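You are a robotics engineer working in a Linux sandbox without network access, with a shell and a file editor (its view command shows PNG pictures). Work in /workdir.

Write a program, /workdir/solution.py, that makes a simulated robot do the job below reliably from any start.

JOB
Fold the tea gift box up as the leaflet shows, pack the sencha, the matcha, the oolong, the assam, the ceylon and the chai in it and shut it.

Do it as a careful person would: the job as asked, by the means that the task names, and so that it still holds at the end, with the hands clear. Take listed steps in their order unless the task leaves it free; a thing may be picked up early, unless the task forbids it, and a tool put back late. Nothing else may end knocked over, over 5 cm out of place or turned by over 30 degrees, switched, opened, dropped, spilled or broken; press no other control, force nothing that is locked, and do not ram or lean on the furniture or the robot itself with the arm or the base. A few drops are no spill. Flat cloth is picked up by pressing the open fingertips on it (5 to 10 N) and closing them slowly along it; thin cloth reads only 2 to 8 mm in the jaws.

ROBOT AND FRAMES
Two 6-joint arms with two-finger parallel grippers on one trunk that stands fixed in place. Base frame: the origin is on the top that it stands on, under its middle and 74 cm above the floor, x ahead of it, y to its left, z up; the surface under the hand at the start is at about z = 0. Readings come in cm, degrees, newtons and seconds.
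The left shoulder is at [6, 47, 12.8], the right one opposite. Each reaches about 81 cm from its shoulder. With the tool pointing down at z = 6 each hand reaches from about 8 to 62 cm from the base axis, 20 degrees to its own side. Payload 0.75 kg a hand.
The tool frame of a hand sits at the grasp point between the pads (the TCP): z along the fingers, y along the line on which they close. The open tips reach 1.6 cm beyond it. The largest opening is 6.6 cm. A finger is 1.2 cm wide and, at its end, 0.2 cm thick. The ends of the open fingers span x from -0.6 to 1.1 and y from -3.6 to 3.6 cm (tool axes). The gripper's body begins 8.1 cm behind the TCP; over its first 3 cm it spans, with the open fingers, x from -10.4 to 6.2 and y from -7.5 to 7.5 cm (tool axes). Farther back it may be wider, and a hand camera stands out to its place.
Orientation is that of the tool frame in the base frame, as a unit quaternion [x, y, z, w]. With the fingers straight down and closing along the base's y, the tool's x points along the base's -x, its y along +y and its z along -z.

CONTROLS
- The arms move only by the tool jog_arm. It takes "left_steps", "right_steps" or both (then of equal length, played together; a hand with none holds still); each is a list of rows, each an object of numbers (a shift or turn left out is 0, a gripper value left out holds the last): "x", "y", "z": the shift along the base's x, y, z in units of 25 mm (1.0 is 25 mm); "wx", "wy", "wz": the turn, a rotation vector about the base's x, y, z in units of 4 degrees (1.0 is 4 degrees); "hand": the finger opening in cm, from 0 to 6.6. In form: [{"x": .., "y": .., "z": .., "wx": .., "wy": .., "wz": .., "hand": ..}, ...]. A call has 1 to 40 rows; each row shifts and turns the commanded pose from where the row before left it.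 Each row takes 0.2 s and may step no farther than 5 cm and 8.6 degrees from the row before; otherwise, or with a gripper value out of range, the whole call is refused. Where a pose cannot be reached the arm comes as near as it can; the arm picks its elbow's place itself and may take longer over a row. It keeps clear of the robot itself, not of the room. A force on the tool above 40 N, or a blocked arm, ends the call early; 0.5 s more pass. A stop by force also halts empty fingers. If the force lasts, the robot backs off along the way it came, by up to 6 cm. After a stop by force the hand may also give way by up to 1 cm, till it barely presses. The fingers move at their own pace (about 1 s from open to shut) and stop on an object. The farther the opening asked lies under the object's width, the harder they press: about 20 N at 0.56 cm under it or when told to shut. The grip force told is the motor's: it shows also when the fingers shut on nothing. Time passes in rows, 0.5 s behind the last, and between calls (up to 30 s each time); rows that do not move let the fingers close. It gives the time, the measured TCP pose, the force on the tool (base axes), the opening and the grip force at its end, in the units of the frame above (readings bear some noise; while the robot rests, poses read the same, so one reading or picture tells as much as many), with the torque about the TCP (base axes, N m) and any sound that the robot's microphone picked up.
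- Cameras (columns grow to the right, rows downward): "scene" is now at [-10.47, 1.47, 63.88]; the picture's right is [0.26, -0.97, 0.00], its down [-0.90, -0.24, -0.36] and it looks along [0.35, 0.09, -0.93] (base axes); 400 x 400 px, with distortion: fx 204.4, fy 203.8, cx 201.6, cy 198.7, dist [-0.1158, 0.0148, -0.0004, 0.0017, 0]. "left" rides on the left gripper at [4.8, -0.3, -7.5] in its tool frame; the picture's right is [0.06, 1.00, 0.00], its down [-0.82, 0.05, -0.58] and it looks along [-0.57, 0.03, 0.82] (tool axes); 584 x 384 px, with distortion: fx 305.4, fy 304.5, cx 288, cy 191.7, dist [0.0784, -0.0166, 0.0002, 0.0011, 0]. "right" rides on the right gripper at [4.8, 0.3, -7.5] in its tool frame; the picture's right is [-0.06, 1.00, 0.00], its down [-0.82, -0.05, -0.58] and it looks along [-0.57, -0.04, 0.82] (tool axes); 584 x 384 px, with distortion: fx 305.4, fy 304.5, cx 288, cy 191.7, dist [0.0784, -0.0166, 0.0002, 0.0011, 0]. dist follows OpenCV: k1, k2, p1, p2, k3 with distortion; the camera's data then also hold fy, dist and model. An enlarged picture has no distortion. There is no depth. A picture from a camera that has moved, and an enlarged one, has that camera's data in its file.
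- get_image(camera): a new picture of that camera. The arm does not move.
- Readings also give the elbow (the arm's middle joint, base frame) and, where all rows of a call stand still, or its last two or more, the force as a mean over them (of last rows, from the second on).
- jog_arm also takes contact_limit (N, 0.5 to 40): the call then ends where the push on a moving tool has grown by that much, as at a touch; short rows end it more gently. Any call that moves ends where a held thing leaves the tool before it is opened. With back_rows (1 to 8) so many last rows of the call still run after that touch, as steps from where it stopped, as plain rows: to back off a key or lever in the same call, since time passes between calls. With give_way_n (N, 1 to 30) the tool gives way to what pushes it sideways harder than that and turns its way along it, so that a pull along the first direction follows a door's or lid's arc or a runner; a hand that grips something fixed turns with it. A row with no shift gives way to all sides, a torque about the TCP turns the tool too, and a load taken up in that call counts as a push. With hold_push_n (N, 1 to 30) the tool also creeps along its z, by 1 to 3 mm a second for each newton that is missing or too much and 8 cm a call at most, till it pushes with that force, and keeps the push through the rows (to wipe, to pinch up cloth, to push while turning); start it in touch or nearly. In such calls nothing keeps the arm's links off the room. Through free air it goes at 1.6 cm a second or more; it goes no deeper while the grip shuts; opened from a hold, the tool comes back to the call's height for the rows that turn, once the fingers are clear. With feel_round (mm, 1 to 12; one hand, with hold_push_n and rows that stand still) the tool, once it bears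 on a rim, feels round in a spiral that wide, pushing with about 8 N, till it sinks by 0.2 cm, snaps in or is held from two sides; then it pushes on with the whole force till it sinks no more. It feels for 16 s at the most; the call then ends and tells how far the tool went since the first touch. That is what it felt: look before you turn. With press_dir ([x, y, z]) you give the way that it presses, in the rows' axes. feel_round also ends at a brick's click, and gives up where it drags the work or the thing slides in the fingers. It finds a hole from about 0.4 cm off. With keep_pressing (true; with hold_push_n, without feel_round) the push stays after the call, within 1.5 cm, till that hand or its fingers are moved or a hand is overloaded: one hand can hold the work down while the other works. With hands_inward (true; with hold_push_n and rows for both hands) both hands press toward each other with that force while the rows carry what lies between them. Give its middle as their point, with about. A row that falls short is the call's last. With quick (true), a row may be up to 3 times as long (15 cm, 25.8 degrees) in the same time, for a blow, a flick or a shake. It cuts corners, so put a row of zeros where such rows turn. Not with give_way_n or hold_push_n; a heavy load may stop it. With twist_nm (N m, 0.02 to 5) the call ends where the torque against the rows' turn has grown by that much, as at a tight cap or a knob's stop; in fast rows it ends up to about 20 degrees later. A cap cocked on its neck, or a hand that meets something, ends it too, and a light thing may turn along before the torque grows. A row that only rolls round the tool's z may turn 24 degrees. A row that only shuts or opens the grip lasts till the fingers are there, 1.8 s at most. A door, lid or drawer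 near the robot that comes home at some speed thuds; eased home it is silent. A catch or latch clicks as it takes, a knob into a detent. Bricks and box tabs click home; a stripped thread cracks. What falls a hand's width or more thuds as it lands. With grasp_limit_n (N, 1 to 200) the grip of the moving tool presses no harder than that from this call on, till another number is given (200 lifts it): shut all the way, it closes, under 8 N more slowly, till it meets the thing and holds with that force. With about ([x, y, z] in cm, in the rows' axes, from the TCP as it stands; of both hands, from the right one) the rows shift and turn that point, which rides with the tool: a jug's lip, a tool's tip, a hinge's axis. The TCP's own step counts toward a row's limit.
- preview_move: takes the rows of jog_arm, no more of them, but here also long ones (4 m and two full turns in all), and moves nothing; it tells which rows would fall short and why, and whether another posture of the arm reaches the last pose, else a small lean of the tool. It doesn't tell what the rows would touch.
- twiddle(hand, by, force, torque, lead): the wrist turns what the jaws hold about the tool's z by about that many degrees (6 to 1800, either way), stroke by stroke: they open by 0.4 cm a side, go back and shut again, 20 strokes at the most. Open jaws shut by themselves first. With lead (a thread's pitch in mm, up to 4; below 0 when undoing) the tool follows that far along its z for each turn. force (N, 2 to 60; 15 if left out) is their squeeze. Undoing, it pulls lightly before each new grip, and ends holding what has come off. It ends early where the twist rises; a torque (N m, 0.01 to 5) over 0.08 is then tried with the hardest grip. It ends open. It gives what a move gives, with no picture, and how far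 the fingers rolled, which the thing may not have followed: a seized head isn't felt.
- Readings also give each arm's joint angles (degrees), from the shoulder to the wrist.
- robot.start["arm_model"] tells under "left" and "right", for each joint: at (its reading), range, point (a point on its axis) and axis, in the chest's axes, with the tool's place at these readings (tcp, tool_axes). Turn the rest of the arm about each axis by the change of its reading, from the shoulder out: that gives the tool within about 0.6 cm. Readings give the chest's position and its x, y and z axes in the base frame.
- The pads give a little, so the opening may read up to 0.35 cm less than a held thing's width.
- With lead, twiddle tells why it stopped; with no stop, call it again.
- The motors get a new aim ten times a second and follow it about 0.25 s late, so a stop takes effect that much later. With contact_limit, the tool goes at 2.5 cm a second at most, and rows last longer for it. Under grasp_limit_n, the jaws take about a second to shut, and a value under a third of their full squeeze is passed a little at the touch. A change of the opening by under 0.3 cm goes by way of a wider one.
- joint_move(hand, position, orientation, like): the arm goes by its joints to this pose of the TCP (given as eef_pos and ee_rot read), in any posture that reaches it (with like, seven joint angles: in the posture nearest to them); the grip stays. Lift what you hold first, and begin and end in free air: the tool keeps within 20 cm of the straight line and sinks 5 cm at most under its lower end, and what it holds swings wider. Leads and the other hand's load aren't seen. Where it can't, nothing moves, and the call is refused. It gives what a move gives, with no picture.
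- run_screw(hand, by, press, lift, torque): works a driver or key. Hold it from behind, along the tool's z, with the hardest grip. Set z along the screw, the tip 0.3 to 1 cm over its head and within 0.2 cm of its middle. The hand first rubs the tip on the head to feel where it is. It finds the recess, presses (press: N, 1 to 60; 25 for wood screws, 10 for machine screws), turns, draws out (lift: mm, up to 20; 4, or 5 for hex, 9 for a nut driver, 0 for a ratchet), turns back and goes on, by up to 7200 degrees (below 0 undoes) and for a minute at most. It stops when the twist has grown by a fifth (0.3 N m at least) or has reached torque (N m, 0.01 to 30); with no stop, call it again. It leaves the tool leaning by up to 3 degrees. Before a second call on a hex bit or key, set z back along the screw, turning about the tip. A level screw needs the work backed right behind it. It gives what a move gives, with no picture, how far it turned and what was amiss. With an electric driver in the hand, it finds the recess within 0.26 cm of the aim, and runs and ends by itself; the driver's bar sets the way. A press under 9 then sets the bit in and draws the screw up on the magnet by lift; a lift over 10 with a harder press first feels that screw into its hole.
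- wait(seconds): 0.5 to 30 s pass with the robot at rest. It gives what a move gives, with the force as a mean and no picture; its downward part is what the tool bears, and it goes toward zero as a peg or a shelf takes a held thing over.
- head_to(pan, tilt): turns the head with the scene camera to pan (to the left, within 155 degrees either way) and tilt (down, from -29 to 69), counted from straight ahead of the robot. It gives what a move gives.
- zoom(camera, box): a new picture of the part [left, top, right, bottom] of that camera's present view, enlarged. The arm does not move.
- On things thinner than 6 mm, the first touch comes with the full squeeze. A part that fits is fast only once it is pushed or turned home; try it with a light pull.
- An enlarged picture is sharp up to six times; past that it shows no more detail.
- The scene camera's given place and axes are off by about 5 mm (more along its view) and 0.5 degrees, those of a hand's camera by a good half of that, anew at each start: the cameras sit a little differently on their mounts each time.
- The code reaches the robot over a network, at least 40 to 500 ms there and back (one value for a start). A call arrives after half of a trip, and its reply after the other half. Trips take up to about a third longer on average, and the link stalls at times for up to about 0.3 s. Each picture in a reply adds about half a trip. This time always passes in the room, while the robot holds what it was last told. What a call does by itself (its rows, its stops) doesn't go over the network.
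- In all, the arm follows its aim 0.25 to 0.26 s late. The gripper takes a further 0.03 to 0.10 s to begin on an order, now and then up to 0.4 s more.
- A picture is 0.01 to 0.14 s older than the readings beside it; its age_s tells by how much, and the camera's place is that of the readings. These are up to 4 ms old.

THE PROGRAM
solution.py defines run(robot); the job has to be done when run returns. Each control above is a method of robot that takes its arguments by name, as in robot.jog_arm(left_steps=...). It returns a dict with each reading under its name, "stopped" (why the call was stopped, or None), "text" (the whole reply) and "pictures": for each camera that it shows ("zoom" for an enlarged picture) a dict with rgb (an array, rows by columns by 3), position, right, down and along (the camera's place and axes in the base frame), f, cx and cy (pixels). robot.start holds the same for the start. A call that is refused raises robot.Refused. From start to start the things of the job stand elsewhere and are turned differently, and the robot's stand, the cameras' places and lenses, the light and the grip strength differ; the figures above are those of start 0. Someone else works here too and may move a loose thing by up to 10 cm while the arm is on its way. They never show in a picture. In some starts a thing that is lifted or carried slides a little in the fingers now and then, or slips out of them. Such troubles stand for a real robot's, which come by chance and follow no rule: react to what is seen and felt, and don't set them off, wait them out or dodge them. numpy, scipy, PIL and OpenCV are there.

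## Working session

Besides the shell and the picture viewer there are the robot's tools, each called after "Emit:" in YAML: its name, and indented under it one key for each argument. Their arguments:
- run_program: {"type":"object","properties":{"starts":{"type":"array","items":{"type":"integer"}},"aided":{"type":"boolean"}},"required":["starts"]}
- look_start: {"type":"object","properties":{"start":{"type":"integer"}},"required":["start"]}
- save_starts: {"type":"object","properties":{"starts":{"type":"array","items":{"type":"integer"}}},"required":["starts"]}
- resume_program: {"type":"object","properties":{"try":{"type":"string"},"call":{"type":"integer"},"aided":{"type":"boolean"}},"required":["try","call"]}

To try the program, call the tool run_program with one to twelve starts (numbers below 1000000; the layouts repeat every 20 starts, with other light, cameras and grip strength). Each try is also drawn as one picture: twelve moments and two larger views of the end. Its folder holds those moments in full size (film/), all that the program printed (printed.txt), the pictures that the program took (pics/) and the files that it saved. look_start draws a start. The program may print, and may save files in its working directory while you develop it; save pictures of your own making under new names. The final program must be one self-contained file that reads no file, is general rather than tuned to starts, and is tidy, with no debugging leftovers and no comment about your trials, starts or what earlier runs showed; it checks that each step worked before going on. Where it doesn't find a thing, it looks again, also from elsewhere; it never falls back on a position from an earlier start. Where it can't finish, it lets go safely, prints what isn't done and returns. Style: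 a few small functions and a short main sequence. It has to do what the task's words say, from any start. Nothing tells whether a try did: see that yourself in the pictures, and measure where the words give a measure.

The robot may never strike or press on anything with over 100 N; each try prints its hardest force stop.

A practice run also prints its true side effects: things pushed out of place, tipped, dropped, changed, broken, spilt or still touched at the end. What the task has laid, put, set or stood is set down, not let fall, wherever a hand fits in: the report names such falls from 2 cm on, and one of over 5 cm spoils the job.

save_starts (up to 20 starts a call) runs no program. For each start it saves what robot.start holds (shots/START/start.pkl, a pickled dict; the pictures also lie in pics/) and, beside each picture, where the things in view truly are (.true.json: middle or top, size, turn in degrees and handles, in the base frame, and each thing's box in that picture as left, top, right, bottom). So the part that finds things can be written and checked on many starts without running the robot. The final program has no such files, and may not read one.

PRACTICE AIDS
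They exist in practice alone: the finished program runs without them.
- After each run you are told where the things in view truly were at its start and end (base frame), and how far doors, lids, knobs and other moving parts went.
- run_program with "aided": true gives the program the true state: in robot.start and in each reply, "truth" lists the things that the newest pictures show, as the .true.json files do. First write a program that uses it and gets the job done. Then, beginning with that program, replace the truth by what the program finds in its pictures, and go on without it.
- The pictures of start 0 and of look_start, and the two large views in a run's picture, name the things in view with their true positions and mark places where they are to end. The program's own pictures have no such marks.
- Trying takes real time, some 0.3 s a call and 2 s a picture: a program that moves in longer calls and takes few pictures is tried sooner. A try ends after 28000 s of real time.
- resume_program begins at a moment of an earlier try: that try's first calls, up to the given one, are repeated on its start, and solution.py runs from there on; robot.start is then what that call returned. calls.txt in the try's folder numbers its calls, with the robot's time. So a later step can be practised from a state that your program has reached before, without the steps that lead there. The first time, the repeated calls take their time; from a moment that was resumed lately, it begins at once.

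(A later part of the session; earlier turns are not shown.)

```bash
cd /workdir; ls; wc -l *.py
```

```text
__pycache__
arm.py
base.py
cal.pkl
dbg.py
e1.py
e2.py
e3.py
e4.py
ev.py
fake.py
find.py
finger.pkl
job.py
lab.py
log.txt
mk.sh
mont.py
old
ov.py
pics
runs
sec.py
see.py
shots
solution.py
start0
summ.py
tins.py
tools.py
vis.py
vw.py
   288 arm.py
    52 base.py
   131 dbg.py
    17 e1.py
     2 e2.py
    18 e3.py
     4 e4.py
    44 ev.py
    84 fake.py
    21 find.py
   684 job.py
    21 lab.py
    16 mont.py
    12 ov.py
    10 sec.py
   107 see.py
  1550 solution.py
    16 summ.py
    42 tins.py
    31 tools.py
   223 vis.py
    20 vw.py
  3393 total
```

```bash
cd /workdir; cat job.py
```

```text
# ---------------------------------------------------------------- handling the card

OTHER = {"left": "right", "right": "left"}
FORK = 3.2  # the jaws' opening when one finger goes under the card
ANY = (-90, 180)


def arc(start, end, gap=10):
    return np.linspace(start, end, int(np.ceil(abs(end - start) / gap)) + 1)


def aside(st, hand):
    """The way of a hand to its waiting place, where it hides nothing."""
    return st.over(hand, st.finger(hand, np.array([24, 5 + 29 * SIDE[hand], 12]), 15, 30))


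def park(st):
    st.move({hand: aside(st, hand) for hand in SIDE})


def let_go(st, hand, at=None, back=4.5, opening=2.6):
    at = st.arms[hand].goal if at is None else at
    return [Leg(at, width=opening)] * 3 + [Leg(pose(-back * at[:3, 2]) @ at, step=2)]


def back_off(st, first):
    """Takes the hands off the card, one after the other, wherever they are."""
    for hand in (first, OTHER[first]):
        with suppress(Failure):
            st.move({hand: let_go(st, hand, back=7.5, opening=np.clip(st.arms[hand].width + 2, FORK, OPEN))})
    park(st)
    for hand in SIDE:
        st.renew_aim(hand)


def repeat(st, step, hand, wanted, mishaps=()):
    """Does a step till a look finds these panels within their wanted angles, rather than one of the mishaps."""
    for _ in range(3):
        try:
            step(st, hand)
            st.look(wanted, mishaps)
        except Failure:
            back_off(st, hand)
            st.look(wanted, mishaps)
        if all(low <= st.box[panel] <= high for panel, (low, high) in wanted.items()):
            return
    raise Failure(f"the {next(iter(wanted))} panel won't fold")


def hold_down(st, hand, x, y, ways=None, force=20, tilt=25):
    """Pins the card to the table with the shut fingers, while the other hand goes its way."""
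    arm = st.arms[hand]
    down = st.finger(hand, st.spot(hand, x, y, CARD), tilt, 35, -12)
    if arm.push.any() and np.linalg.norm(between(arm.goal, down)[:3]) < 1.5:
        return st.move(ways or {})
    way = st.over(hand, pose(1.2 * UP) @ down, width=0) + [Leg(down, step=0.6), Leg(down, -0.55 * force * UP)]
    st.move({hand: way, **(ways or {})})
    missing = force - arm.force[2]
    if missing > 4:
        st.move({hand: [Leg(down, arm.push - 0.6 * missing * UP)]})


def fork(st, hand, point, tilt=45, swing=32):
    """The pose of a leaning hand with its lower fingertip at the point."""
    return st.finger(hand, point, tilt, swing, offset=np.copysign(FORK / 2, tilt))


def behind(at, frame, depth):
    """Sets the shut fingers against the back of a panel whose edge they pass by that depth."""
    hull = [(x + slope * d, y * (0.2 + 0.42 * d), TIP[2] - d)
            for x, slope in ((-0.1, -0.32), (0.88, 0.17)) for y in (1, -1) for d in (0, depth)]
    return pose(-carry(np.linalg.inv(frame) @ at, hull)[:, 2].max() * frame[:3, 2]) @ at


def grip_pose(st, hand, panel, spot, inward, twist=45, **angles):
    """The pose of a hand whose fingers point `inward` over a panel's edge and end at the spot (both in the flat blank).

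    Of its two ways round, it is the one nearer to that twist."""
    frame = st.frame(panel, **angles)
    jaws = turn(UP, st.box["yaw"] - SIDE[hand] * twist)[:, 1]
    return hand_pose(carry(frame, (*spot, CARD / 2)), frame[:3, :3] @ (*inward, 0), frame[:3, 2] * np.sign(frame[:3, 2] @ jaws))


def pinch(st, hand, grip, ways=None, opening=3.6):
    way = st.over(hand, pose(-4 * grip[:3, 2]) @ grip, width=opening) + [Leg(grip, step=1.2)]
    st.move({hand: way, **(ways or {})}, free=True)
    st.move({hand: [Leg(grip, width=0)] * 3})


def pinch_side(st, hand, x=0):
    """Takes hold of a standing side from above, while the other hand goes aside."""
    grip = grip_pose(st, hand, f"{hand} side", (x, SIDE[hand] * 10.5), (-0.1 * x, -SIDE[hand]))
    pinch(st, hand, grip, {OTHER[hand]: aside(st, OTHER[hand])})


def bending(st, hand, panel, stages):
    """The way of a hand that holds a panel and takes it through these stages, each a set of creases' angles."""
    held = np.linalg.inv(st.frame(panel)) @ st.arms[hand].goal
    return [Leg(st.frame(panel, **angles) @ held, step=1) for angles in stages]


def swung(st, hand, point, axis, angle):
    """The way of a hand that swings what it holds about a line, given in the box's axes."""
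    line = carry(st.frame(), point), st.frame()[:3, :3] @ axis
    return [Leg(turn_about(*line, a) @ st.arms[hand].goal, step=1.5) for a in arc(0, angle, 6)]


def slip_under(st, hand, under, lift, width=FORK):
    """The other hand lifts the card along the way `lift`, and lowers it again once this finger is under it."""
    other = OTHER[hand]
    before = pose(-4 * under[:3, 2] * (1, 1, 0.4)) @ under
    st.move({other: lift, hand: st.over(hand, before, 7, width)})
    st.settle(hand, 0.25)
    st.move({hand: [Leg(under, step=0.8)]})
    st.move({other: lift[::-1]})


def fold_over(st, hand, panel, spot, most, force=0, swing=32, tilts=(45, 25, 20), first=None):
    """The finger at this spot under a panel presses it over that far and holds it; it springs back by a good third.

    With `first` (an x and a swing) the finger starts elsewhere, and slides to the spot once the panel is up."""
    way, last = [], (spot[0], swing)
    for angle in arc(max(12, st.box[panel] - 5), most):
        x, swing = (np.interp(angle, (50, 85), ends) for ends in zip(first or last, last))
        frame = st.frame(panel, **{panel: angle})
        at = fork(st, hand, carry(frame, (x, SIDE[hand] * spot[1], -0.25)), np.interp(angle, (45, 100, 160), tilts), swing)
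        way.append(Leg(at, step=0.7, width=FORK))
    st.move({hand: way + [Leg(at, force * frame[:3, 2])] * 14})
    st.move({hand: [Leg(pose(-at[:3, 2] * (7, 7, 4.8)) @ at, step=1.2)]})


# ---------------------------------------------------------------- the sides and their ears


def get_ready(st):
    """Finds the blank, and learns from it how the cameras and the arms truly stand."""
    st.box.update(find_blank(st.overview))
    st.move({hand: [Leg(st.finger(hand, st.spot(hand, -3, 18, 14), 10, 15))] for hand in SIDE}, free=True)
    loose, spread = {"x": 0.7, "y": 0.7, "yaw": 2.0}, np.diag([0.01, 0.01, 0.8, 0.01, 0.01, 0.01]) ** 2
    st.box, st.scene_shift, _, _ = fit_box(st.scene_view(box_corners(st.box)), st.box, loose, spread)
    st.flat = st.frame()
    for x, y, z, tilt, swing, twist in ((-6, 11, 10, 10, 15, 15), (-4, 11, 6, 15, 40, 75), (-3, 11, 5, 35, 30, 20)):
        st.move({hand: [Leg(st.finger(hand, st.spot(hand, x, y, z), tilt, swing, twist))] for hand in SIDE}, free=True)
        for hand in SIDE:
            st.calibrate(hand)


def pin_floor(st, hand, ways=None):
    hold_down(st, hand, 3.5, 2.6, ways, 27)


def beside_ear(st, hand):
    return fork(st, hand, st.spot(hand, 11.8, 13.8, 1.5), swing=45)


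def lift_ear(st, hand):
    """Bends a back ear off the table by the friction of a fingertip that pushes on its edge."""
    s, side, ear = SIDE[hand], f"{hand} side", f"{hand} back ear"
    edge, out = np.array([10.5, s * 11.86, 0]), unit([1, s * 1.85, 0])

    def at(point):
        return st.finger(hand, point, 20, 28.4, offset=OPEN / 2)

    floor = st.frame()
    pin_floor(st, OTHER[hand], {hand: st.over(hand, at(carry(floor, edge + 0.5 * out + UP)), width=OPEN)})
    st.calibrate(hand)
    st.move({hand: [Leg(at(carry(floor, edge + 0.45 * out - 0.1 * UP)), step=0.3)]})
    edge[2] = np.clip(st.arms[hand].tip(s * OPEN / 2)[2] - 0.07, -0.1, 0.3)  # just on the table: pressed on it, it jams
    st.move({hand: [*(Leg(at(carry(floor, edge + 0.45 * out + z * UP)), step=0.3) for z in (0.6, 0.05)),
                    Leg(at(carry(floor, edge - 0.1 * out)), -floor[:3, :3] @ out * 8, 0.3)]})
    touch = carry(np.linalg.inv(floor), st.arms[hand].tip(s * OPEN / 2))
    frames = [st.frame(ear, **{side: a, ear: b}) for a, b in ((0, 0), (6, 16), (7, 30), (7, 42))]
    force = 23 if st.box[ear] < 3 else 12
    st.move({hand: [Leg(at(carry(f, touch + 0.2 * UP) - 0.2 * UP), -force * f[:3, :3] @ out, 0.25) for f in frames]})
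    st.move({hand: [Leg(pose(floor[:3, :3] @ out * 1.5) @ st.arms[hand].goal, step=0.5),
                    Leg(beside_ear(st, hand), width=FORK)]}, free=True)
    st.box[ear] = 15


def wedge_side(st, hand):
    """Slides a fingertip under a raised ear to the side's corner, and bends the side up from there."""
    if st.box[f"{hand} back ear"] < 6:
        repeat(st, lift_ear, hand, {f"{hand} back ear": (6, 60)})
    pin_floor(st, OTHER[hand], {hand: st.over(hand, beside_ear(st, hand), width=FORK)})
    st.calibrate(hand)
    path = ((10.9, 12.9, 0.1), (9.4, 11.6, 0.05), (5.8, 11.5, 0.1))
    st.move({hand: [Leg(fork(st, hand, st.spot(hand, *point), swing=45), step=0.5) for point in path]})
    fold_over(st, hand, f"{hand} side", (1.5, 11.45), 95, first=(5.3, 45))
    st.box[f"{hand} side"] = 45


def straighten_ear(st, hand):
    ear, side = f"{hand} back ear", f"{hand} side"
    pin_floor(st, OTHER[hand])
    pinch(st, hand, grip_pose(st, hand, ear, (9.2, SIDE[hand] * 10.7), (0, -SIDE[hand]), 0))
    way = bending(st, hand, ear, [{side: a, ear: b} for a, b in ((70, 5), (86, 0), *[(86, -22)] * 4, (70, 0))])
    st.move({hand: way + let_go(st, hand, way[-1].pose)})
    st.box[ear] = 0


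def fold_side(st, hand):
    """Gets a finger under a side that is off the table, and presses it over on the floor."""
    side = f"{hand} side"
    pin_floor(st, OTHER[hand])
    st.look([side])
    _, y, z = carry(np.linalg.inv(st.frame()) @ st.frame(side), (0, SIDE[hand] * 12.5, 0))
    y, z = abs(y), max(z - 1.1, 0.55)
    outside = fork(st, hand, st.spot(hand, 1, y + 1.8, z))
    st.move({hand: st.over(hand, pose(2 * UP) @ outside, 5, FORK) + [Leg(outside, step=1.5)]}, free=True)
    st.settle(hand, 0.2)
    st.move({hand: [Leg(fork(st, hand, st.spot(hand, 1, y - 0.4, z)), step=0.7)]})
    fold_over(st, hand, side, (1, 11.55), 151, 6)
    st.move({hand: aside(st, hand)})
    st.box.update({side: 82, f"{hand} front ear": -7, f"{hand} back ear": -7})


def shift_box(st, hand, back):
    """Slides the box, by the side that the hand holds, clear of the trunk and that far back from the leaflet."""
    def drawn_back(frame):
        flap = carry(np.linalg.inv(st.flat) @ frame, [(27, 6, 0), (27, -6, 0)])[:, 0].max()
        return pose((27 - back - flap, 0, 0)) @ frame

    y, yaw = 16.2, -15
    held = np.linalg.inv(st.frame()) @ st.arms[hand].goal
    frames = [drawn_back(st.frame(y=st.box["y"] + t * (y - st.box["y"]), yaw=st.box["yaw"] + t * (yaw - st.box["yaw"])))
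              for t in (0, 0.5, 1)]
    st.move({hand: [Leg(frame @ held, step=1.2) for frame in frames]})
    st.box.update(x=frames[-1][0, 3], y=y, yaw=yaw)


def seesaw(st, hand):
    """Pins a flat side to the table while the other hand swings the floor up, so that it stands up a little after."""
    other = OTHER[hand]
    pinch_side(st, other)
    shift_box(st, other, 1.7)
    st.look()
    hold_down(st, hand, 0, 9.8, tilt=37)
    way = swung(st, other, (0, SIDE[hand] * 8.15, CARD / 2), (SIDE[other], 0, 0), 46)
    st.move({other: way + way[-1:] * 6})
    st.move({hand: [Leg(pose(UP * 1.2) @ st.arms[hand].goal), Leg(fork(st, hand, st.spot(hand, 4.5, 15, 3.5)), width=FORK)]})
    st.move({other: way[::-1]})
    st.box[f"{hand} side"] = 19
    st.look([f"{hand} side"])
    shift_box(st, other, 1.4)
    st.move({other: let_go(st, other)})


def fold_front_ear(st, hand):
    """Pinches a front ear from above and twists it in, well past the square."""
    ear, side = f"{hand} front ear", f"{hand} side"
    hold_down(st, OTHER[hand], 14, 4)
    st.look([side, ear])
    st.move({hand: st.over(hand, st.finger(hand, st.spot(hand, -8, 8.3, 7.5), 10, 90, 179))}, free=True)
    st.box[side] = min(st.box[side] + 8, 88)
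    pinch(st, hand, grip_pose(st, hand, ear, (-9.2, SIDE[hand] * 10.7), (-0.17, -SIDE[hand]), 180 - st.box[ear]))
    way = bending(st, hand, ear, [{side: 88, ear: a} for a in (*arc(st.box[ear], 150, 14), *[150] * 8, *arc(150, 92, 14))])
    st.move({hand: way + let_go(st, hand, way[-1].pose)})
    st.move({hand: aside(st, hand)})
    st.box.update({side: 80, ear: 83})


def sweep_back_ear(st, hand):
    """Pushes a back ear round till it lies against its side; it springs back to the square."""
    ear = f"{hand} back ear"
    frames = [st.frame(ear, **{ear: angle}) for angle in arc(-50, 176, 12)]
    way = [Leg(behind(st.finger(hand, carry(f, (9.4, SIDE[hand] * 10.6, 0)), 12, 30), f, 1.8), step=0.9) for f in frames]
    hold_down(st, OTHER[hand], 0, 3, {hand: st.over(hand, pose(3 * UP) @ way[0].pose, width=0)})
    st.settle(hand, 0.2)
    st.move({hand: way + way[-1:] * 8 + way[:-5:-1] + [Leg(pose(4.5 * UP) @ way[-4].pose, step=1.5)]})
    park(st)
    st.box[ear] = 94


# ---------------------------------------------------------------- the front wall


def raise_front(st, hand):
    """Raises the front wall, and creases the rim above it by a twist of the pinched inner wall."""
    other = OTHER[hand]
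    pinch_side(st, other)
    lift = [Leg(pose(st.frame()[:3, :3] @ (0, SIDE[hand] * z ** 2 / 30, z)) @ st.arms[other].goal, step=1.2)
            for z in (0, 1.2, 2.4, 3.6)]
    slip_under(st, hand, fork(st, hand, st.spot(hand, -15.2, 1.5, 0.4), -45, 90), lift)
    st.move({other: let_go(st, other)})
    hold_down(st, other, 8.5, 4)
    way = []
    for angle in arc(10, 90):
        point = carry(st.frame("front", front=angle), (np.interp(angle, (60, 90), (-14.8, -13)), SIDE[hand] * 0.8, -0.1))
        way.append(Leg(fork(st, hand, point, np.interp(angle, (45, 90), (-45, -8)), 90), step=0.8))
    st.move({hand: way})
    grips = [pose(slack * UP) @ grip_pose(st, hand, "rim", (-11.25, SIDE[hand] * 0.8), (1, 0), 90, front=a, rim=b)
             for a, b, slack in ((88, 0, 0), (92, 28, 0.1), (75, 40, 0.3), (55, 56, 0.3), (30, 82, 0.3), (45, 50, 0.3))]
    st.move({hand: [Leg(pose(st.frame()[:3, 0] * 1.2) @ grips[0], step=0.8), Leg(grips[0], step=0.4, width=0)] + [Leg(grips[0])] * 3})
    way = [Leg(grip, step=0.6) for grip in grips]
    st.move({hand: way[:-1] + way[-2:-1] * 8 + way[-1:] + let_go(st, hand, grips[-1], 7.5)})
    st.move({hand: aside(st, hand)})
    st.box.update(front=43, rim=37)


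def across_wall(st, hand, x, z, tilt, lean=20, offset=0.0):
    """The pose of a hand whose jaws lie across the front wall; it leans along the wall toward its own side."""
    tip = st.spot(hand, x, 4.4, z)
    return turn_about(tip, st.frame()[:3, 0], -SIDE[hand] * lean) @ st.finger(hand, tip, tilt, 90, offset=offset)


def astride(st, hand, front, roll, height=None):
    """The hand with one fingertip on the inner wall as it rolls over, the other at that height on the front wall."""
    frame = np.linalg.inv(st.frame()) @ st.frame("inner", front=front, rim=min(roll, 96), inner=max(roll - 96, 0))
    inner = carry(frame, (-15.35, 0, -0.1))
    outer = inner - (3.4, 0, 2.8) if height is None else np.array([-6.8, 0, height])
    (x, _, z), (dx, _, dz) = outer, inner - outer
< truncated lines 314-382 >
...pose(st, other, f"{other} front ear", (-9.6, SIDE[other] * 10.8), (-0.36, -SIDE[other]), 90)
    pinch(st, other, grip, {hand: aside(st, hand)})
    way = pushing_lid(st, hand, 9.6, [(back, 0) for back in arc(18, 98)])
    slip_under(st, hand, way[0].pose, swung(st, other, (-6.8, 0, 0), (0, -1, 0), 15), 0)
    st.move({hand: way + way[-1:] * 8 + way[:0:-1] + [Leg(pose(st.frame()[:3, 1] * 5 * SIDE[hand]) @ way[1].pose)]})
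    place = {"x": 13.7, "y": 10.2, "yaw": -5}
    way = bending(st, other, "floor", [place])
    st.move({other: way + let_go(st, other, way[-1].pose)})
    park(st)
    st.box.update(place, back=37)


def fold_flap(st, hand):
    """Twists the flap up while laying the lid down, and presses it over. Left short of the square, it wedges the lid shut."""
    back, spot = st.box["back"], (25.3, SIDE[hand] * 4)
    steep = max(st.box["flap"], 65 - back)  # a flatter hand would lean on the leaflet
    grips = [grip_pose(st, hand, "flap", spot, (-1, -SIDE[hand] * 0.4), 90, back=b, lid=0, flap=flap)
             for b, flap in np.linspace((back, steep), (0, 100), 8)]
    face = st.frame("lid")[:3, 2]
    gap = face @ (carry(st.frame("flap"), (*spot, 0)) - carry(grips[0], TIP))
    hold_down(st, OTHER[hand], 1, 2.6)
    pinch(st, hand, pose(gap * face) @ grips[0], opening=4.8)
    st.move({hand: [Leg(grip, step=1) for grip in grips[1:]]})
    st.box.update(back=0, lid=0, flap=100)
    hold_down(st, OTHER[hand], 12.6, 6.2, tilt=35)
    fold_over(st, hand, "flap", (26, 4), 148, 0, 90, (5, 5, 20))
    park(st)
    st.box.update(back=14, flap=68)


def fold_wing(st, hand):
    """A finger goes under the wing; the other hand pins the lid, and the wing is pressed over on it."""
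    wing = f"{hand} wing"
    outside, under = (fork(st, hand, st.spot(hand, 16.8, y, 0.5)) for y in (12.8, 10.4))
    st.move({hand: st.over(hand, outside, width=FORK)}, free=True)
    st.settle(hand, 0.2)
    st.move({hand: [Leg(under, step=0.8)]})
    hold_down(st, OTHER[hand], 15, 3)
    st.box["back"] = 0
    fold_over(st, hand, wing, (16.8, 10.35), 174, 5)
    park(st)
    st.box.update({"back": 14, wing: 89})


def on_lid(st, hand, lid, x, y, toward, width=None, push=(0, 0, 0)):
    """A hand that leans to its own side, with one fingertip on the lid and the other at or toward a point (x, z) of the box."""
    s, floor = SIDE[hand], st.frame()[:3, :3]
    tip = carry(st.frame("lid", back=90, lid=lid), (x, s * y, -0.15))
    span = st.spot(hand, toward[0], y, toward[1]) - tip
    width, sense = width or np.linalg.norm(span), np.sign(span @ floor[:, 0])
    jaws = sense * unit(span)
    at = hand_pose(tip, np.cross(floor[:, 1], jaws) - 0.4 * s * floor[:, 1], s * jaws, -sense * s * width / 2)
    return Leg(at, floor @ push, 0.7, width)


def over_flap(st, hand, lid, flap, width=None):
    """A hand astride the lid's front edge, with its outer fingertip on the flap."""
    frame = np.linalg.inv(st.frame()) @ st.frame("flap", back=90, lid=lid, flap=flap)
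    return on_lid(st, hand, lid, 20.7, 3.5, carry(frame, (25.8, 0, 0))[::2], width)


def bring_lid_over(st, hand):
    """Pushes the lid over till its wings are in, while the other hand pins the front wall; ends behind the back wall."""
    other = OTHER[hand]
    stages = [(back, 0) for back in arc(26, 90)] + [(90, lid) for lid in arc(0, 56)]
    beside, under = (pushing_lid(st, hand, y, [(17, 0)])[0] for y in (10, 6.8))
    pin = st.finger(other, st.spot(other, -5.8, 3.5, 5.13), 42, -80, 10)
    st.move({other: st.over(other, pose(1.2 * UP) @ pin, width=0), hand: st.over(hand, beside.pose, width=0)}, free=True)
    st.settle(hand, 0.25)
    st.settle(other)
    st.move({other: [Leg(pin, step=0.6), Leg(pin, -12 * UP)]})
    st.move({hand: [under] + pushing_lid(st, hand, 6, stages)})
    way = [on_lid(st, hand, 56, 15.9, 1.5, (8.1, 5.4), width) for width in np.linspace(0.1, 5.9, 9)]
    st.move({hand: way + [on_lid(st, hand, 58, 15.9, 1.5, (6.6, 3.2), 5.9)]})
    if PEEKS: st.scene_view(box_corners(st.box|{"back":90,"lid":0})); trace(st, 'astride')
    if np.linalg.norm(st.arms[hand].tip() - carry(st.arms[hand].goal, TIP)) > 2.0:
        raise Failure("the lid catches on a wall")
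    st.move({other: [Leg(pose(-6.5 * pin[:3, 2]) @ pin, step=1.5)]})


def shut_lid(st, hand):
    """While one hand backs the box, the other squeezes the flap under the lid, leads it in and presses the lid home."""
    other = OTHER[hand]
    bring_lid_over(st, hand)
    above = over_flap(st, other, 48, 60, 6)
    st.move({other: st.over(other, above.pose, 13.7, 6)}, free=True)
    st.settle(other, 0.2)
    st.move({other: [over_flap(st, other, lid, 60, 6) for lid in (56, 65)]})
    if PEEKS: st.scene_view(box_corners(st.box|{"back":90,"lid":0})); trace(st, 'before flap')
    wide, narrow = (over_flap(st, other, 65, angle).width for angle in (50, 130))
    st.move({other: [over_flap(st, other, 65, np.interp(width, (narrow, wide), (130, 50)), width)
                     for width in np.linspace(5.6, narrow, 8)]}, free=True)
    st.box.update(back=85.5, lid=70, flap=105)
    st.look()
    st.move({other: [over_flap(st, other, 65, 130, narrow)]}, free=True)
    st.settle(other, 0.2)
    if PEEKS: st.scene_view(box_corners(st.box|{"back":90,"lid":0})); trace(st, 'squeezed')
    st.move({other: [over_flap(st, other, 73, 130, narrow), on_lid(st, other, 78, 20.7, 3.5, (-5.0, 5.3), narrow)]}, free=True)
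    st.settle(other, 0.25)
    if PEEKS: st.scene_view(box_corners(st.box|{"back":90,"lid":0})); trace(st, 'lowered')
    st.move({other: [on_lid(st, other, lid, 20.7, 3.5, (-8, z), width)
                     for lid, z, width in ((82, 4.3, narrow), (83, 5.2, 3.5), (84, 5.5, 4.3), (85, 5.5, 5.2))]})
    if PEEKS: st.scene_view(box_corners(st.box|{"back":90,"lid":0})); trace(st, 'released')
    home = on_lid(st, other, 91.5, 20.7, 3.5, (-8, 4.7), 5.2, (0, 0, -3))
    st.move({other: [home._replace(step=0.3)] * 14})
    if PEEKS: st.scene_view(box_corners(st.box|{"back":90,"lid":0})); trace(st, 'pressed')
    st.move({hand: [Leg(pose(4 * UP + st.frame()[:3, 0]) @ st.arms[hand].goal, step=1)]})
    st.move({other: [Leg(pose(4 * UP) @ home.pose, step=0.7)]})
    park(st)
    st.box.update(back=88, lid=93, flap=85)


def lid_is_down(st, hand):
    """Looks at the box from the side, where a gap under the lid would show."""
    st.move({hand: st.over(hand, st.finger(hand, st.spot(hand, 0, 15.5, 4), 30, 0, 90), 8, OPEN)}, free=True)
    _, _, seen = fit_folds(st.hand_view(hand), {**st.box, "back": 88, "lid": 92}, ["lid"])
    park(st)
    if PEEKS: log("   side look", seen["lid"])
    return seen["lid"] > 91.5


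def press_lid(st, hand):
    down = st.finger(hand, st.spot(hand, -3.3, 0, 4.5), 15, 35)
    st.move({hand: st.over(hand, pose(3 * UP) @ down, 9, 0) + [Leg(down, -4 * UP, 0.3)] * 16 + [Leg(pose(4 * UP) @ down, step=0.7)]})
    park(st)


# ---------------------------------------------------------------- packing

PLACES = [(x, y) for y in (4.35, 0, -4.35) for x in (-2.05, 2.4)]
WALLS = [(x, y, 0) for x in np.linspace(-6, 6.3, 13) for y in (8.15, -8.15)] + [
    (x, y, 0) for x in (-6, 6.3) for y in np.linspace(-8, 8, 17)]


def survey(st):
    """Looks where the box and the tins are."""
    park(st)
    st.look(["back"])
    middle, reach = np.array([15, 8, 0]), 32
    view = st.scene_view(middle + reach * np.array([[-0.6, -1, 0], [-0.6, 1, 0], [0.6, -1, 0], [0.6, 1, 0]]))
    return name_tins(find_discs(view, middle, reach)[:14])


def is_packed(st, foot):
    """Whether a tin stands in the box, clear of where the lid's wings and flap come down."""
    x, y, _ = carry(np.linalg.inv(st.frame()), foot)
    return -3.2 < x < 3.7 and abs(y) < 5.05


def room(points, others):
    """How far each point is from the nearest of the other tins."""
    return np.min([np.full(len(points), 9.0)] + [np.linalg.norm(points[:, :2] - foot[:2], axis=1) - TIN_WIDTH / 2 for foot in others], 0)


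def free_place(st, hand, others):
    """Where the next tin is to stand, and the hand's twist that keeps its fingers off the loose back ears.

    It is the free place nearest to the hand's side, or a little off that if neighbours crowd it."""
    places = np.array([(x, SIDE[hand] * y, CARD) for x, y in PLACES])
    place = places[np.argmax(np.minimum(room(carry(st.frame(), places), others), 1))]
    shifts = np.array([(x, y, 0) for x in np.linspace(-0.6, 0.6, 7) for y in np.linspace(-0.6, 0.6, 7)])
    spots = carry(st.frame(), np.clip(place + shifts, (-2.3, -4.5, 0), (2.7, 4.5, 1)))
    merit = np.minimum(room(spots, others), 2.5) - 0.3 * np.linalg.norm(shifts, axis=1)
    return spots[merit.argmax()], 135 if place[0] > 0 and SIDE[hand] * place[1] > 0 else 45


def over_tin(st, hand, foot, twist):
    """The pose of the upright hand at a tin that stands on that point."""
    return st.finger(hand, foot + 0.65 * UP, 0, 0, twist)


def roomy_grip(st, hand, foot, others):
    """The twist and the opening that keep the fingers best clear of the tin's neighbours and of the walls."""
    def merit(choice):
        twist, opening = choice
        fingers = carry(over_tin(st, hand, foot, twist), [(x, s * (opening / 2 + 0.6), 0) for x in (-0.5, 1.1) for s in (1, -1)])
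        to_walls = np.linalg.norm(fingers[:, None, :2] - carry(st.frame(), WALLS)[:, :2], axis=2).min() - 0.9
        return min(room(fingers, others).min(), to_walls, (opening - TIN_WIDTH) / 2) - abs(twist - 45) / 1000

    def in_reach(twist, margin):
        shifts = [(0, 0, 6), *margin * np.array([(1, 1, 0), (-1, 1, 0), (-1, -1, 0), (1, -1, 0)])]
        return st.can_reach(hand, [pose(shift) @ over_tin(st, hand, foot, twist) for shift in shifts])

    choices = [max(((twist, opening) for opening in (4.6, 5.1, 5.6)), key=merit) for twist in range(-30, 121, 15)]
    for margin, (twist, opening) in product((1.2, 0.5), sorted(choices, key=merit, reverse=True)):
        if in_reach(twist, margin):
            return twist, opening
    raise Failure("the tin is out of reach")


def off_trunk(at):
    """A pose moved ahead to where the hand can turn freely."""
    return pose((max(0, 11 - at[0, 3]), 0, 0)) @ at


def holds_tin(arm):
    return abs(arm.width + 0.15 - TIN_WIDTH) < 0.45


def pick_tin(st, hand, foot, others):
    """Takes hold of the tin that the hand's camera finds near that point. Gives where it stood, and the hand's twist."""
    twist, opening = roomy_grip(st, hand, foot, others)
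    grip = over_tin(st, hand, foot, twist)
    way = st.over(hand, off_trunk(pose(7 * UP) @ grip), 8, opening) + [Leg(pose(z * UP) @ grip) for z in (7, 3)]
    st.move({hand: way}, free=True)
    near = [seen for roundness, seen, _ in find_discs(st.hand_view(hand), foot, 5, foot[2] + TIN_HEIGHT)
            if roundness > 0.35 and np.linalg.norm(seen - foot) < 1.8]
    if not near:
        raise Failure("the tin is gone")
    grip = over_tin(st, hand, near[0], twist)
    st.move({hand: [Leg(grip, step=1.2)]}, free=True)
    st.move({hand: [Leg(grip, width=0)] * 3})
    if not holds_tin(st.arms[hand]):
        raise Failure("the tin isn't in the jaws")
    return near[0], twist


def set_tin_down(st, hand, place, twist):
    """Carries the tin over the wall and lowers it; where it meets a neighbour, it tries a little beside."""
    arm = st.arms[hand]
    lifted = pose((6.3 - arm.tip()[2] + 0.65) * UP) @ arm.goal
    st.move({hand: [Leg(lifted, step=2), Leg(off_trunk(lifted))]}, free=True, laden=True)
    st.move({hand: st.over(hand, pose(6 * UP) @ over_tin(st, hand, place, twist), 0)}, free=True, laden=True)
    for shift in ((0, 0, 0), (0, 0.5, 0), (0, -0.5, 0), (0.5, 0, 0), (-0.5, 0, 0)):
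        down = over_tin(st, hand, place + shift, twist)
        st.move({hand: [Leg(pose(2.7 * UP) @ down, step=1.2)]}, free=True, laden=True)
        st.settle(hand, 0.2)
        st.move({hand: [Leg(pose(0.6 * UP) @ down, step=1), Leg(down, -3 * UP, 0.3)]}, laden=True)
        if arm.tool[2, 3] - down[2, 3] < 1.15:
            return st.move({hand: let_go(st, hand, back=6, opening=TIN_WIDTH + 0.6)})
        st.move({hand: [Leg(pose(2.7 * UP) @ arm.goal, step=1.2)]}, laden=True)
    raise Failure("the tin finds no room")


def move_tin(st, foot, others):
    """Takes a tin into the box, or failing that back to where it stood. Tells whether it was set down in the box."""
    hand = "left" if foot[1] > 3 else "right"
    with suppress(Failure):
        origin = pick_tin(st, hand, foot, others)
        with suppress(Failure):
            set_tin_down(st, hand, *free_place(st, hand, others))
            return True
        if holds_tin(st.arms[hand]):
            set_tin_down(st, hand, *origin)
    back_off(st, hand)
    return False


def pack_tin(st, name, tins):
    """Packs a tin, and takes it up again till it is set down well. Gives where the tins are after that."""
    for _ in range(5):
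        set_down = name in tins and move_tin(st, tins[name], [foot for other, foot in tins.items() if other != name])
        tins = survey(st)
        if set_down and name in tins and is_packed(st, tins[name]):
            return tins
    raise Failure(f"the {name} can't be packed")


# ---------------------------------------------------------------- the job


def fold_sides(st):
    ears = {hand: {f"{hand} front ear": ANY, f"{hand} back ear": ANY} for hand in SIDE}
    repeat(st, wedge_side, "left", {"left side": (20, 100), "left back ear": ANY})
    repeat(st, straighten_ear, "left", {"left back ear": (-25, 10), "left side": ANY})
    repeat(st, fold_side, "left", {"left side": (72, 110), **ears["left"]})
    repeat(st, seesaw, "right", {"right side": (12, 100)})
    repeat(st, fold_side, "right", {"right side": (72, 110), **ears["right"]})


def fold_front(st):
    for hand in ("right", "left"):
        repeat(st, fold_front_ear, hand, {f"{hand} front ear": (70, 110), f"{hand} side": ANY})
    repeat(st, raise_front, "left", {"front": (25, 95), "rim": ANY})
    repeat(st, roll_front, "left", {"front": (80, 100)},
           [{"front": 45, "rim": 45, "inner": inner} for inner in (0, 45, 90)])


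def fold_back(st):
    for hand in ("right", "left"):
        repeat(st, sweep_back_ear, hand, {f"{hand} back ear": (85, 115)})
    repeat(st, raise_back, "right", {"back": (18, 90), "lid": ANY})
    repeat(st, fold_flap, "left", {"flap": (50, 95), "back": ANY})
    for hand in ("right", "left"):
        repeat(st, fold_wing, hand, {f"{hand} wing": (85, 110), "back": ANY})


def pack_tins(st):
    tins = survey(st)
    for _ in range(3):
        for name in LID_TINTS:
            if name not in tins or not is_packed(st, tins[name]):
                tins = pack_tin(st, name, tins)


def shut_box(st):
    repeat(st, shut_lid, "right", {"lid": (80, 105), "back": (80, 100)},
           [{"back": back, "lid": lid, "flap": 65} for back, lid in ((88, 93), (84, 48), (45, 48), (15, 0))])
    for _ in range(3):
        if lid_is_down(st, "left"):
            return
        press_lid(st, "left")
    raise Failure("the lid won't stay down")
```

```bash
cd /workdir; sed -n 312,385p job.py
```

```text
    outer = inner - (3.4, 0, 2.8) if height is None else np.array([-6.8, 0, height])
    (x, _, z), (dx, _, dz) = outer, inner - outer
    width = np.hypot(dx, dz)
    at = across_wall(st, hand, x, z, -np.degrees(np.arctan2(dz, dx)), np.interp(roll, (80, 150), (0, 20)), -width / 2)
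    return Leg(at, -UP * 4 * np.sin(np.radians(roll)), 0.5, width - 0.4 * roll / 180 * (height is not None))


def roll_front(st, hand):
    """One finger rolls the inner wall over the ears while the other backs the front wall; then the jaws close on both."""
    arm, other = st.arms[hand], OTHER[hand]
    st.clicks = 0
    pinch_side(st, other, 3.5)
    st.move({other: bending(st, other, f"{other} side", [{f"{other} side": 90}])})
    st.box[f"{other} side"] = 90
    st.look(["front", "rim"])
    front, roll = st.box["front"], st.box["rim"] + st.box["inner"]
    start = astride(st, hand, front - 10, roll - 15)
    stages = [(front, roll), (65, max(roll, 48)), (85, max(roll, 55))]
    stages += [(90, *stage) for stage in ((75, 4.0), (90, 3.7), (105, 3.3), (120, 2.8), (135, 2.3), (150, 1.9)) if stage[0] > roll]
    st.move({hand: st.over(hand, start.pose, 9, start.width) + [astride(st, hand, *stage) for stage in stages]})
    for rock in (7, 12, 16):
        z = carry(np.linalg.inv(st.frame()), arm.tip())[2] + 0.1
        way = [Leg(across_wall(st, hand, x, z, tilt), step=0.3, width=0)
               for x, tilt in ((-5.8, 10), (-6.1, 2), (-6.3, -rock), (-6.3, -rock), (-6.3, 0))]
        st.move({hand: way + way[-1:] * 2})  # rocking lifts the tabs over the floor
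        if arm.width < 1.15:
            return lock_front(st, hand)
        st.move({hand: [Leg(arm.goal, width=2.8)] * 2 + [astride(st, hand, 90, 150, 2.0)]})
    raise Failure("the inner wall doesn't come down")


def lock_front(st, hand):
    """The other hand presses on the rim while this one loosens and renews its grip, till the tabs click home."""
    shut, other = st.arms[hand].goal, OTHER[hand]
    st.box.update({name: 90 for name in NAMES if name in ("front", "rim", "inner") or name.endswith(("side", "front ear"))})
    st.move({other: let_go(st, other)})
    st.move({other: aside(st, other)})
    for force in (16, 20, 24):
        if st.clicks < 2:
            st.look()
            press = st.finger(other, st.spot(hand, -6.2, -4.5, 4.7), 35, 38)
            st.move({other: st.over(other, pose(1.8 * UP) @ press, 8, 0)}, free=True)
            st.settle(other)
            st.move({other: [Leg(press, -force * UP, 0.5)]})
            st.move({hand: [Leg(shut, width=1.3)] * 4 + [Leg(shut, width=0)] * 4})
            st.move({other: [Leg(pose(4 * UP) @ press)]})
            st.move({other: aside(st, other)})
    if not st.clicks:
        raise Failure("the tabs don't click home")
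    st.move({hand: let_go(st, hand)})
    st.move({hand: aside(st, hand)})


# ---------------------------------------------------------------- the back wall and the lid


def pushing_lid(st, hand, y, stages):
    """The way of a hand that pushes the lid from behind, that far from its middle; a stage gives its two creases' angles."""
    way = []
    for back, lid in stages:
        frame = st.frame("lid", back=back, lid=lid)
        spot = carry(frame, (np.interp(lid, (0, 45), (17.5, 19.5)), SIDE[hand] * y, 0))
        at = st.finger(hand, spot, np.interp(back + lid, (70, 160), (50, 25)), 22)
        way.append(Leg(behind(at, frame, 2.4), frame[:3, 2] * np.interp(back, (20, 90), (0, 2)), 1.2))
    return way


def raise_back(st, hand):
    """Tips the box to get under the lid, and raises the back wall by it; then slides the box to where both hands reach."""
    other = OTHER[hand]
    grip = grip_pose(st, other, f"{other} front ear", (-9.6, SIDE[other] * 10.8), (-0.36, -SIDE[other]), 90)
    pinch(st, other, grip, {hand: aside(st, hand)})
    way = pushing_lid(st, hand, 9.6, [(back, 0) for back in arc(18, 98)])
    slip_under(st, hand, way[0].pose, swung(st, other, (-6.8, 0, 0), (0, -1, 0), 15), 0)
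```

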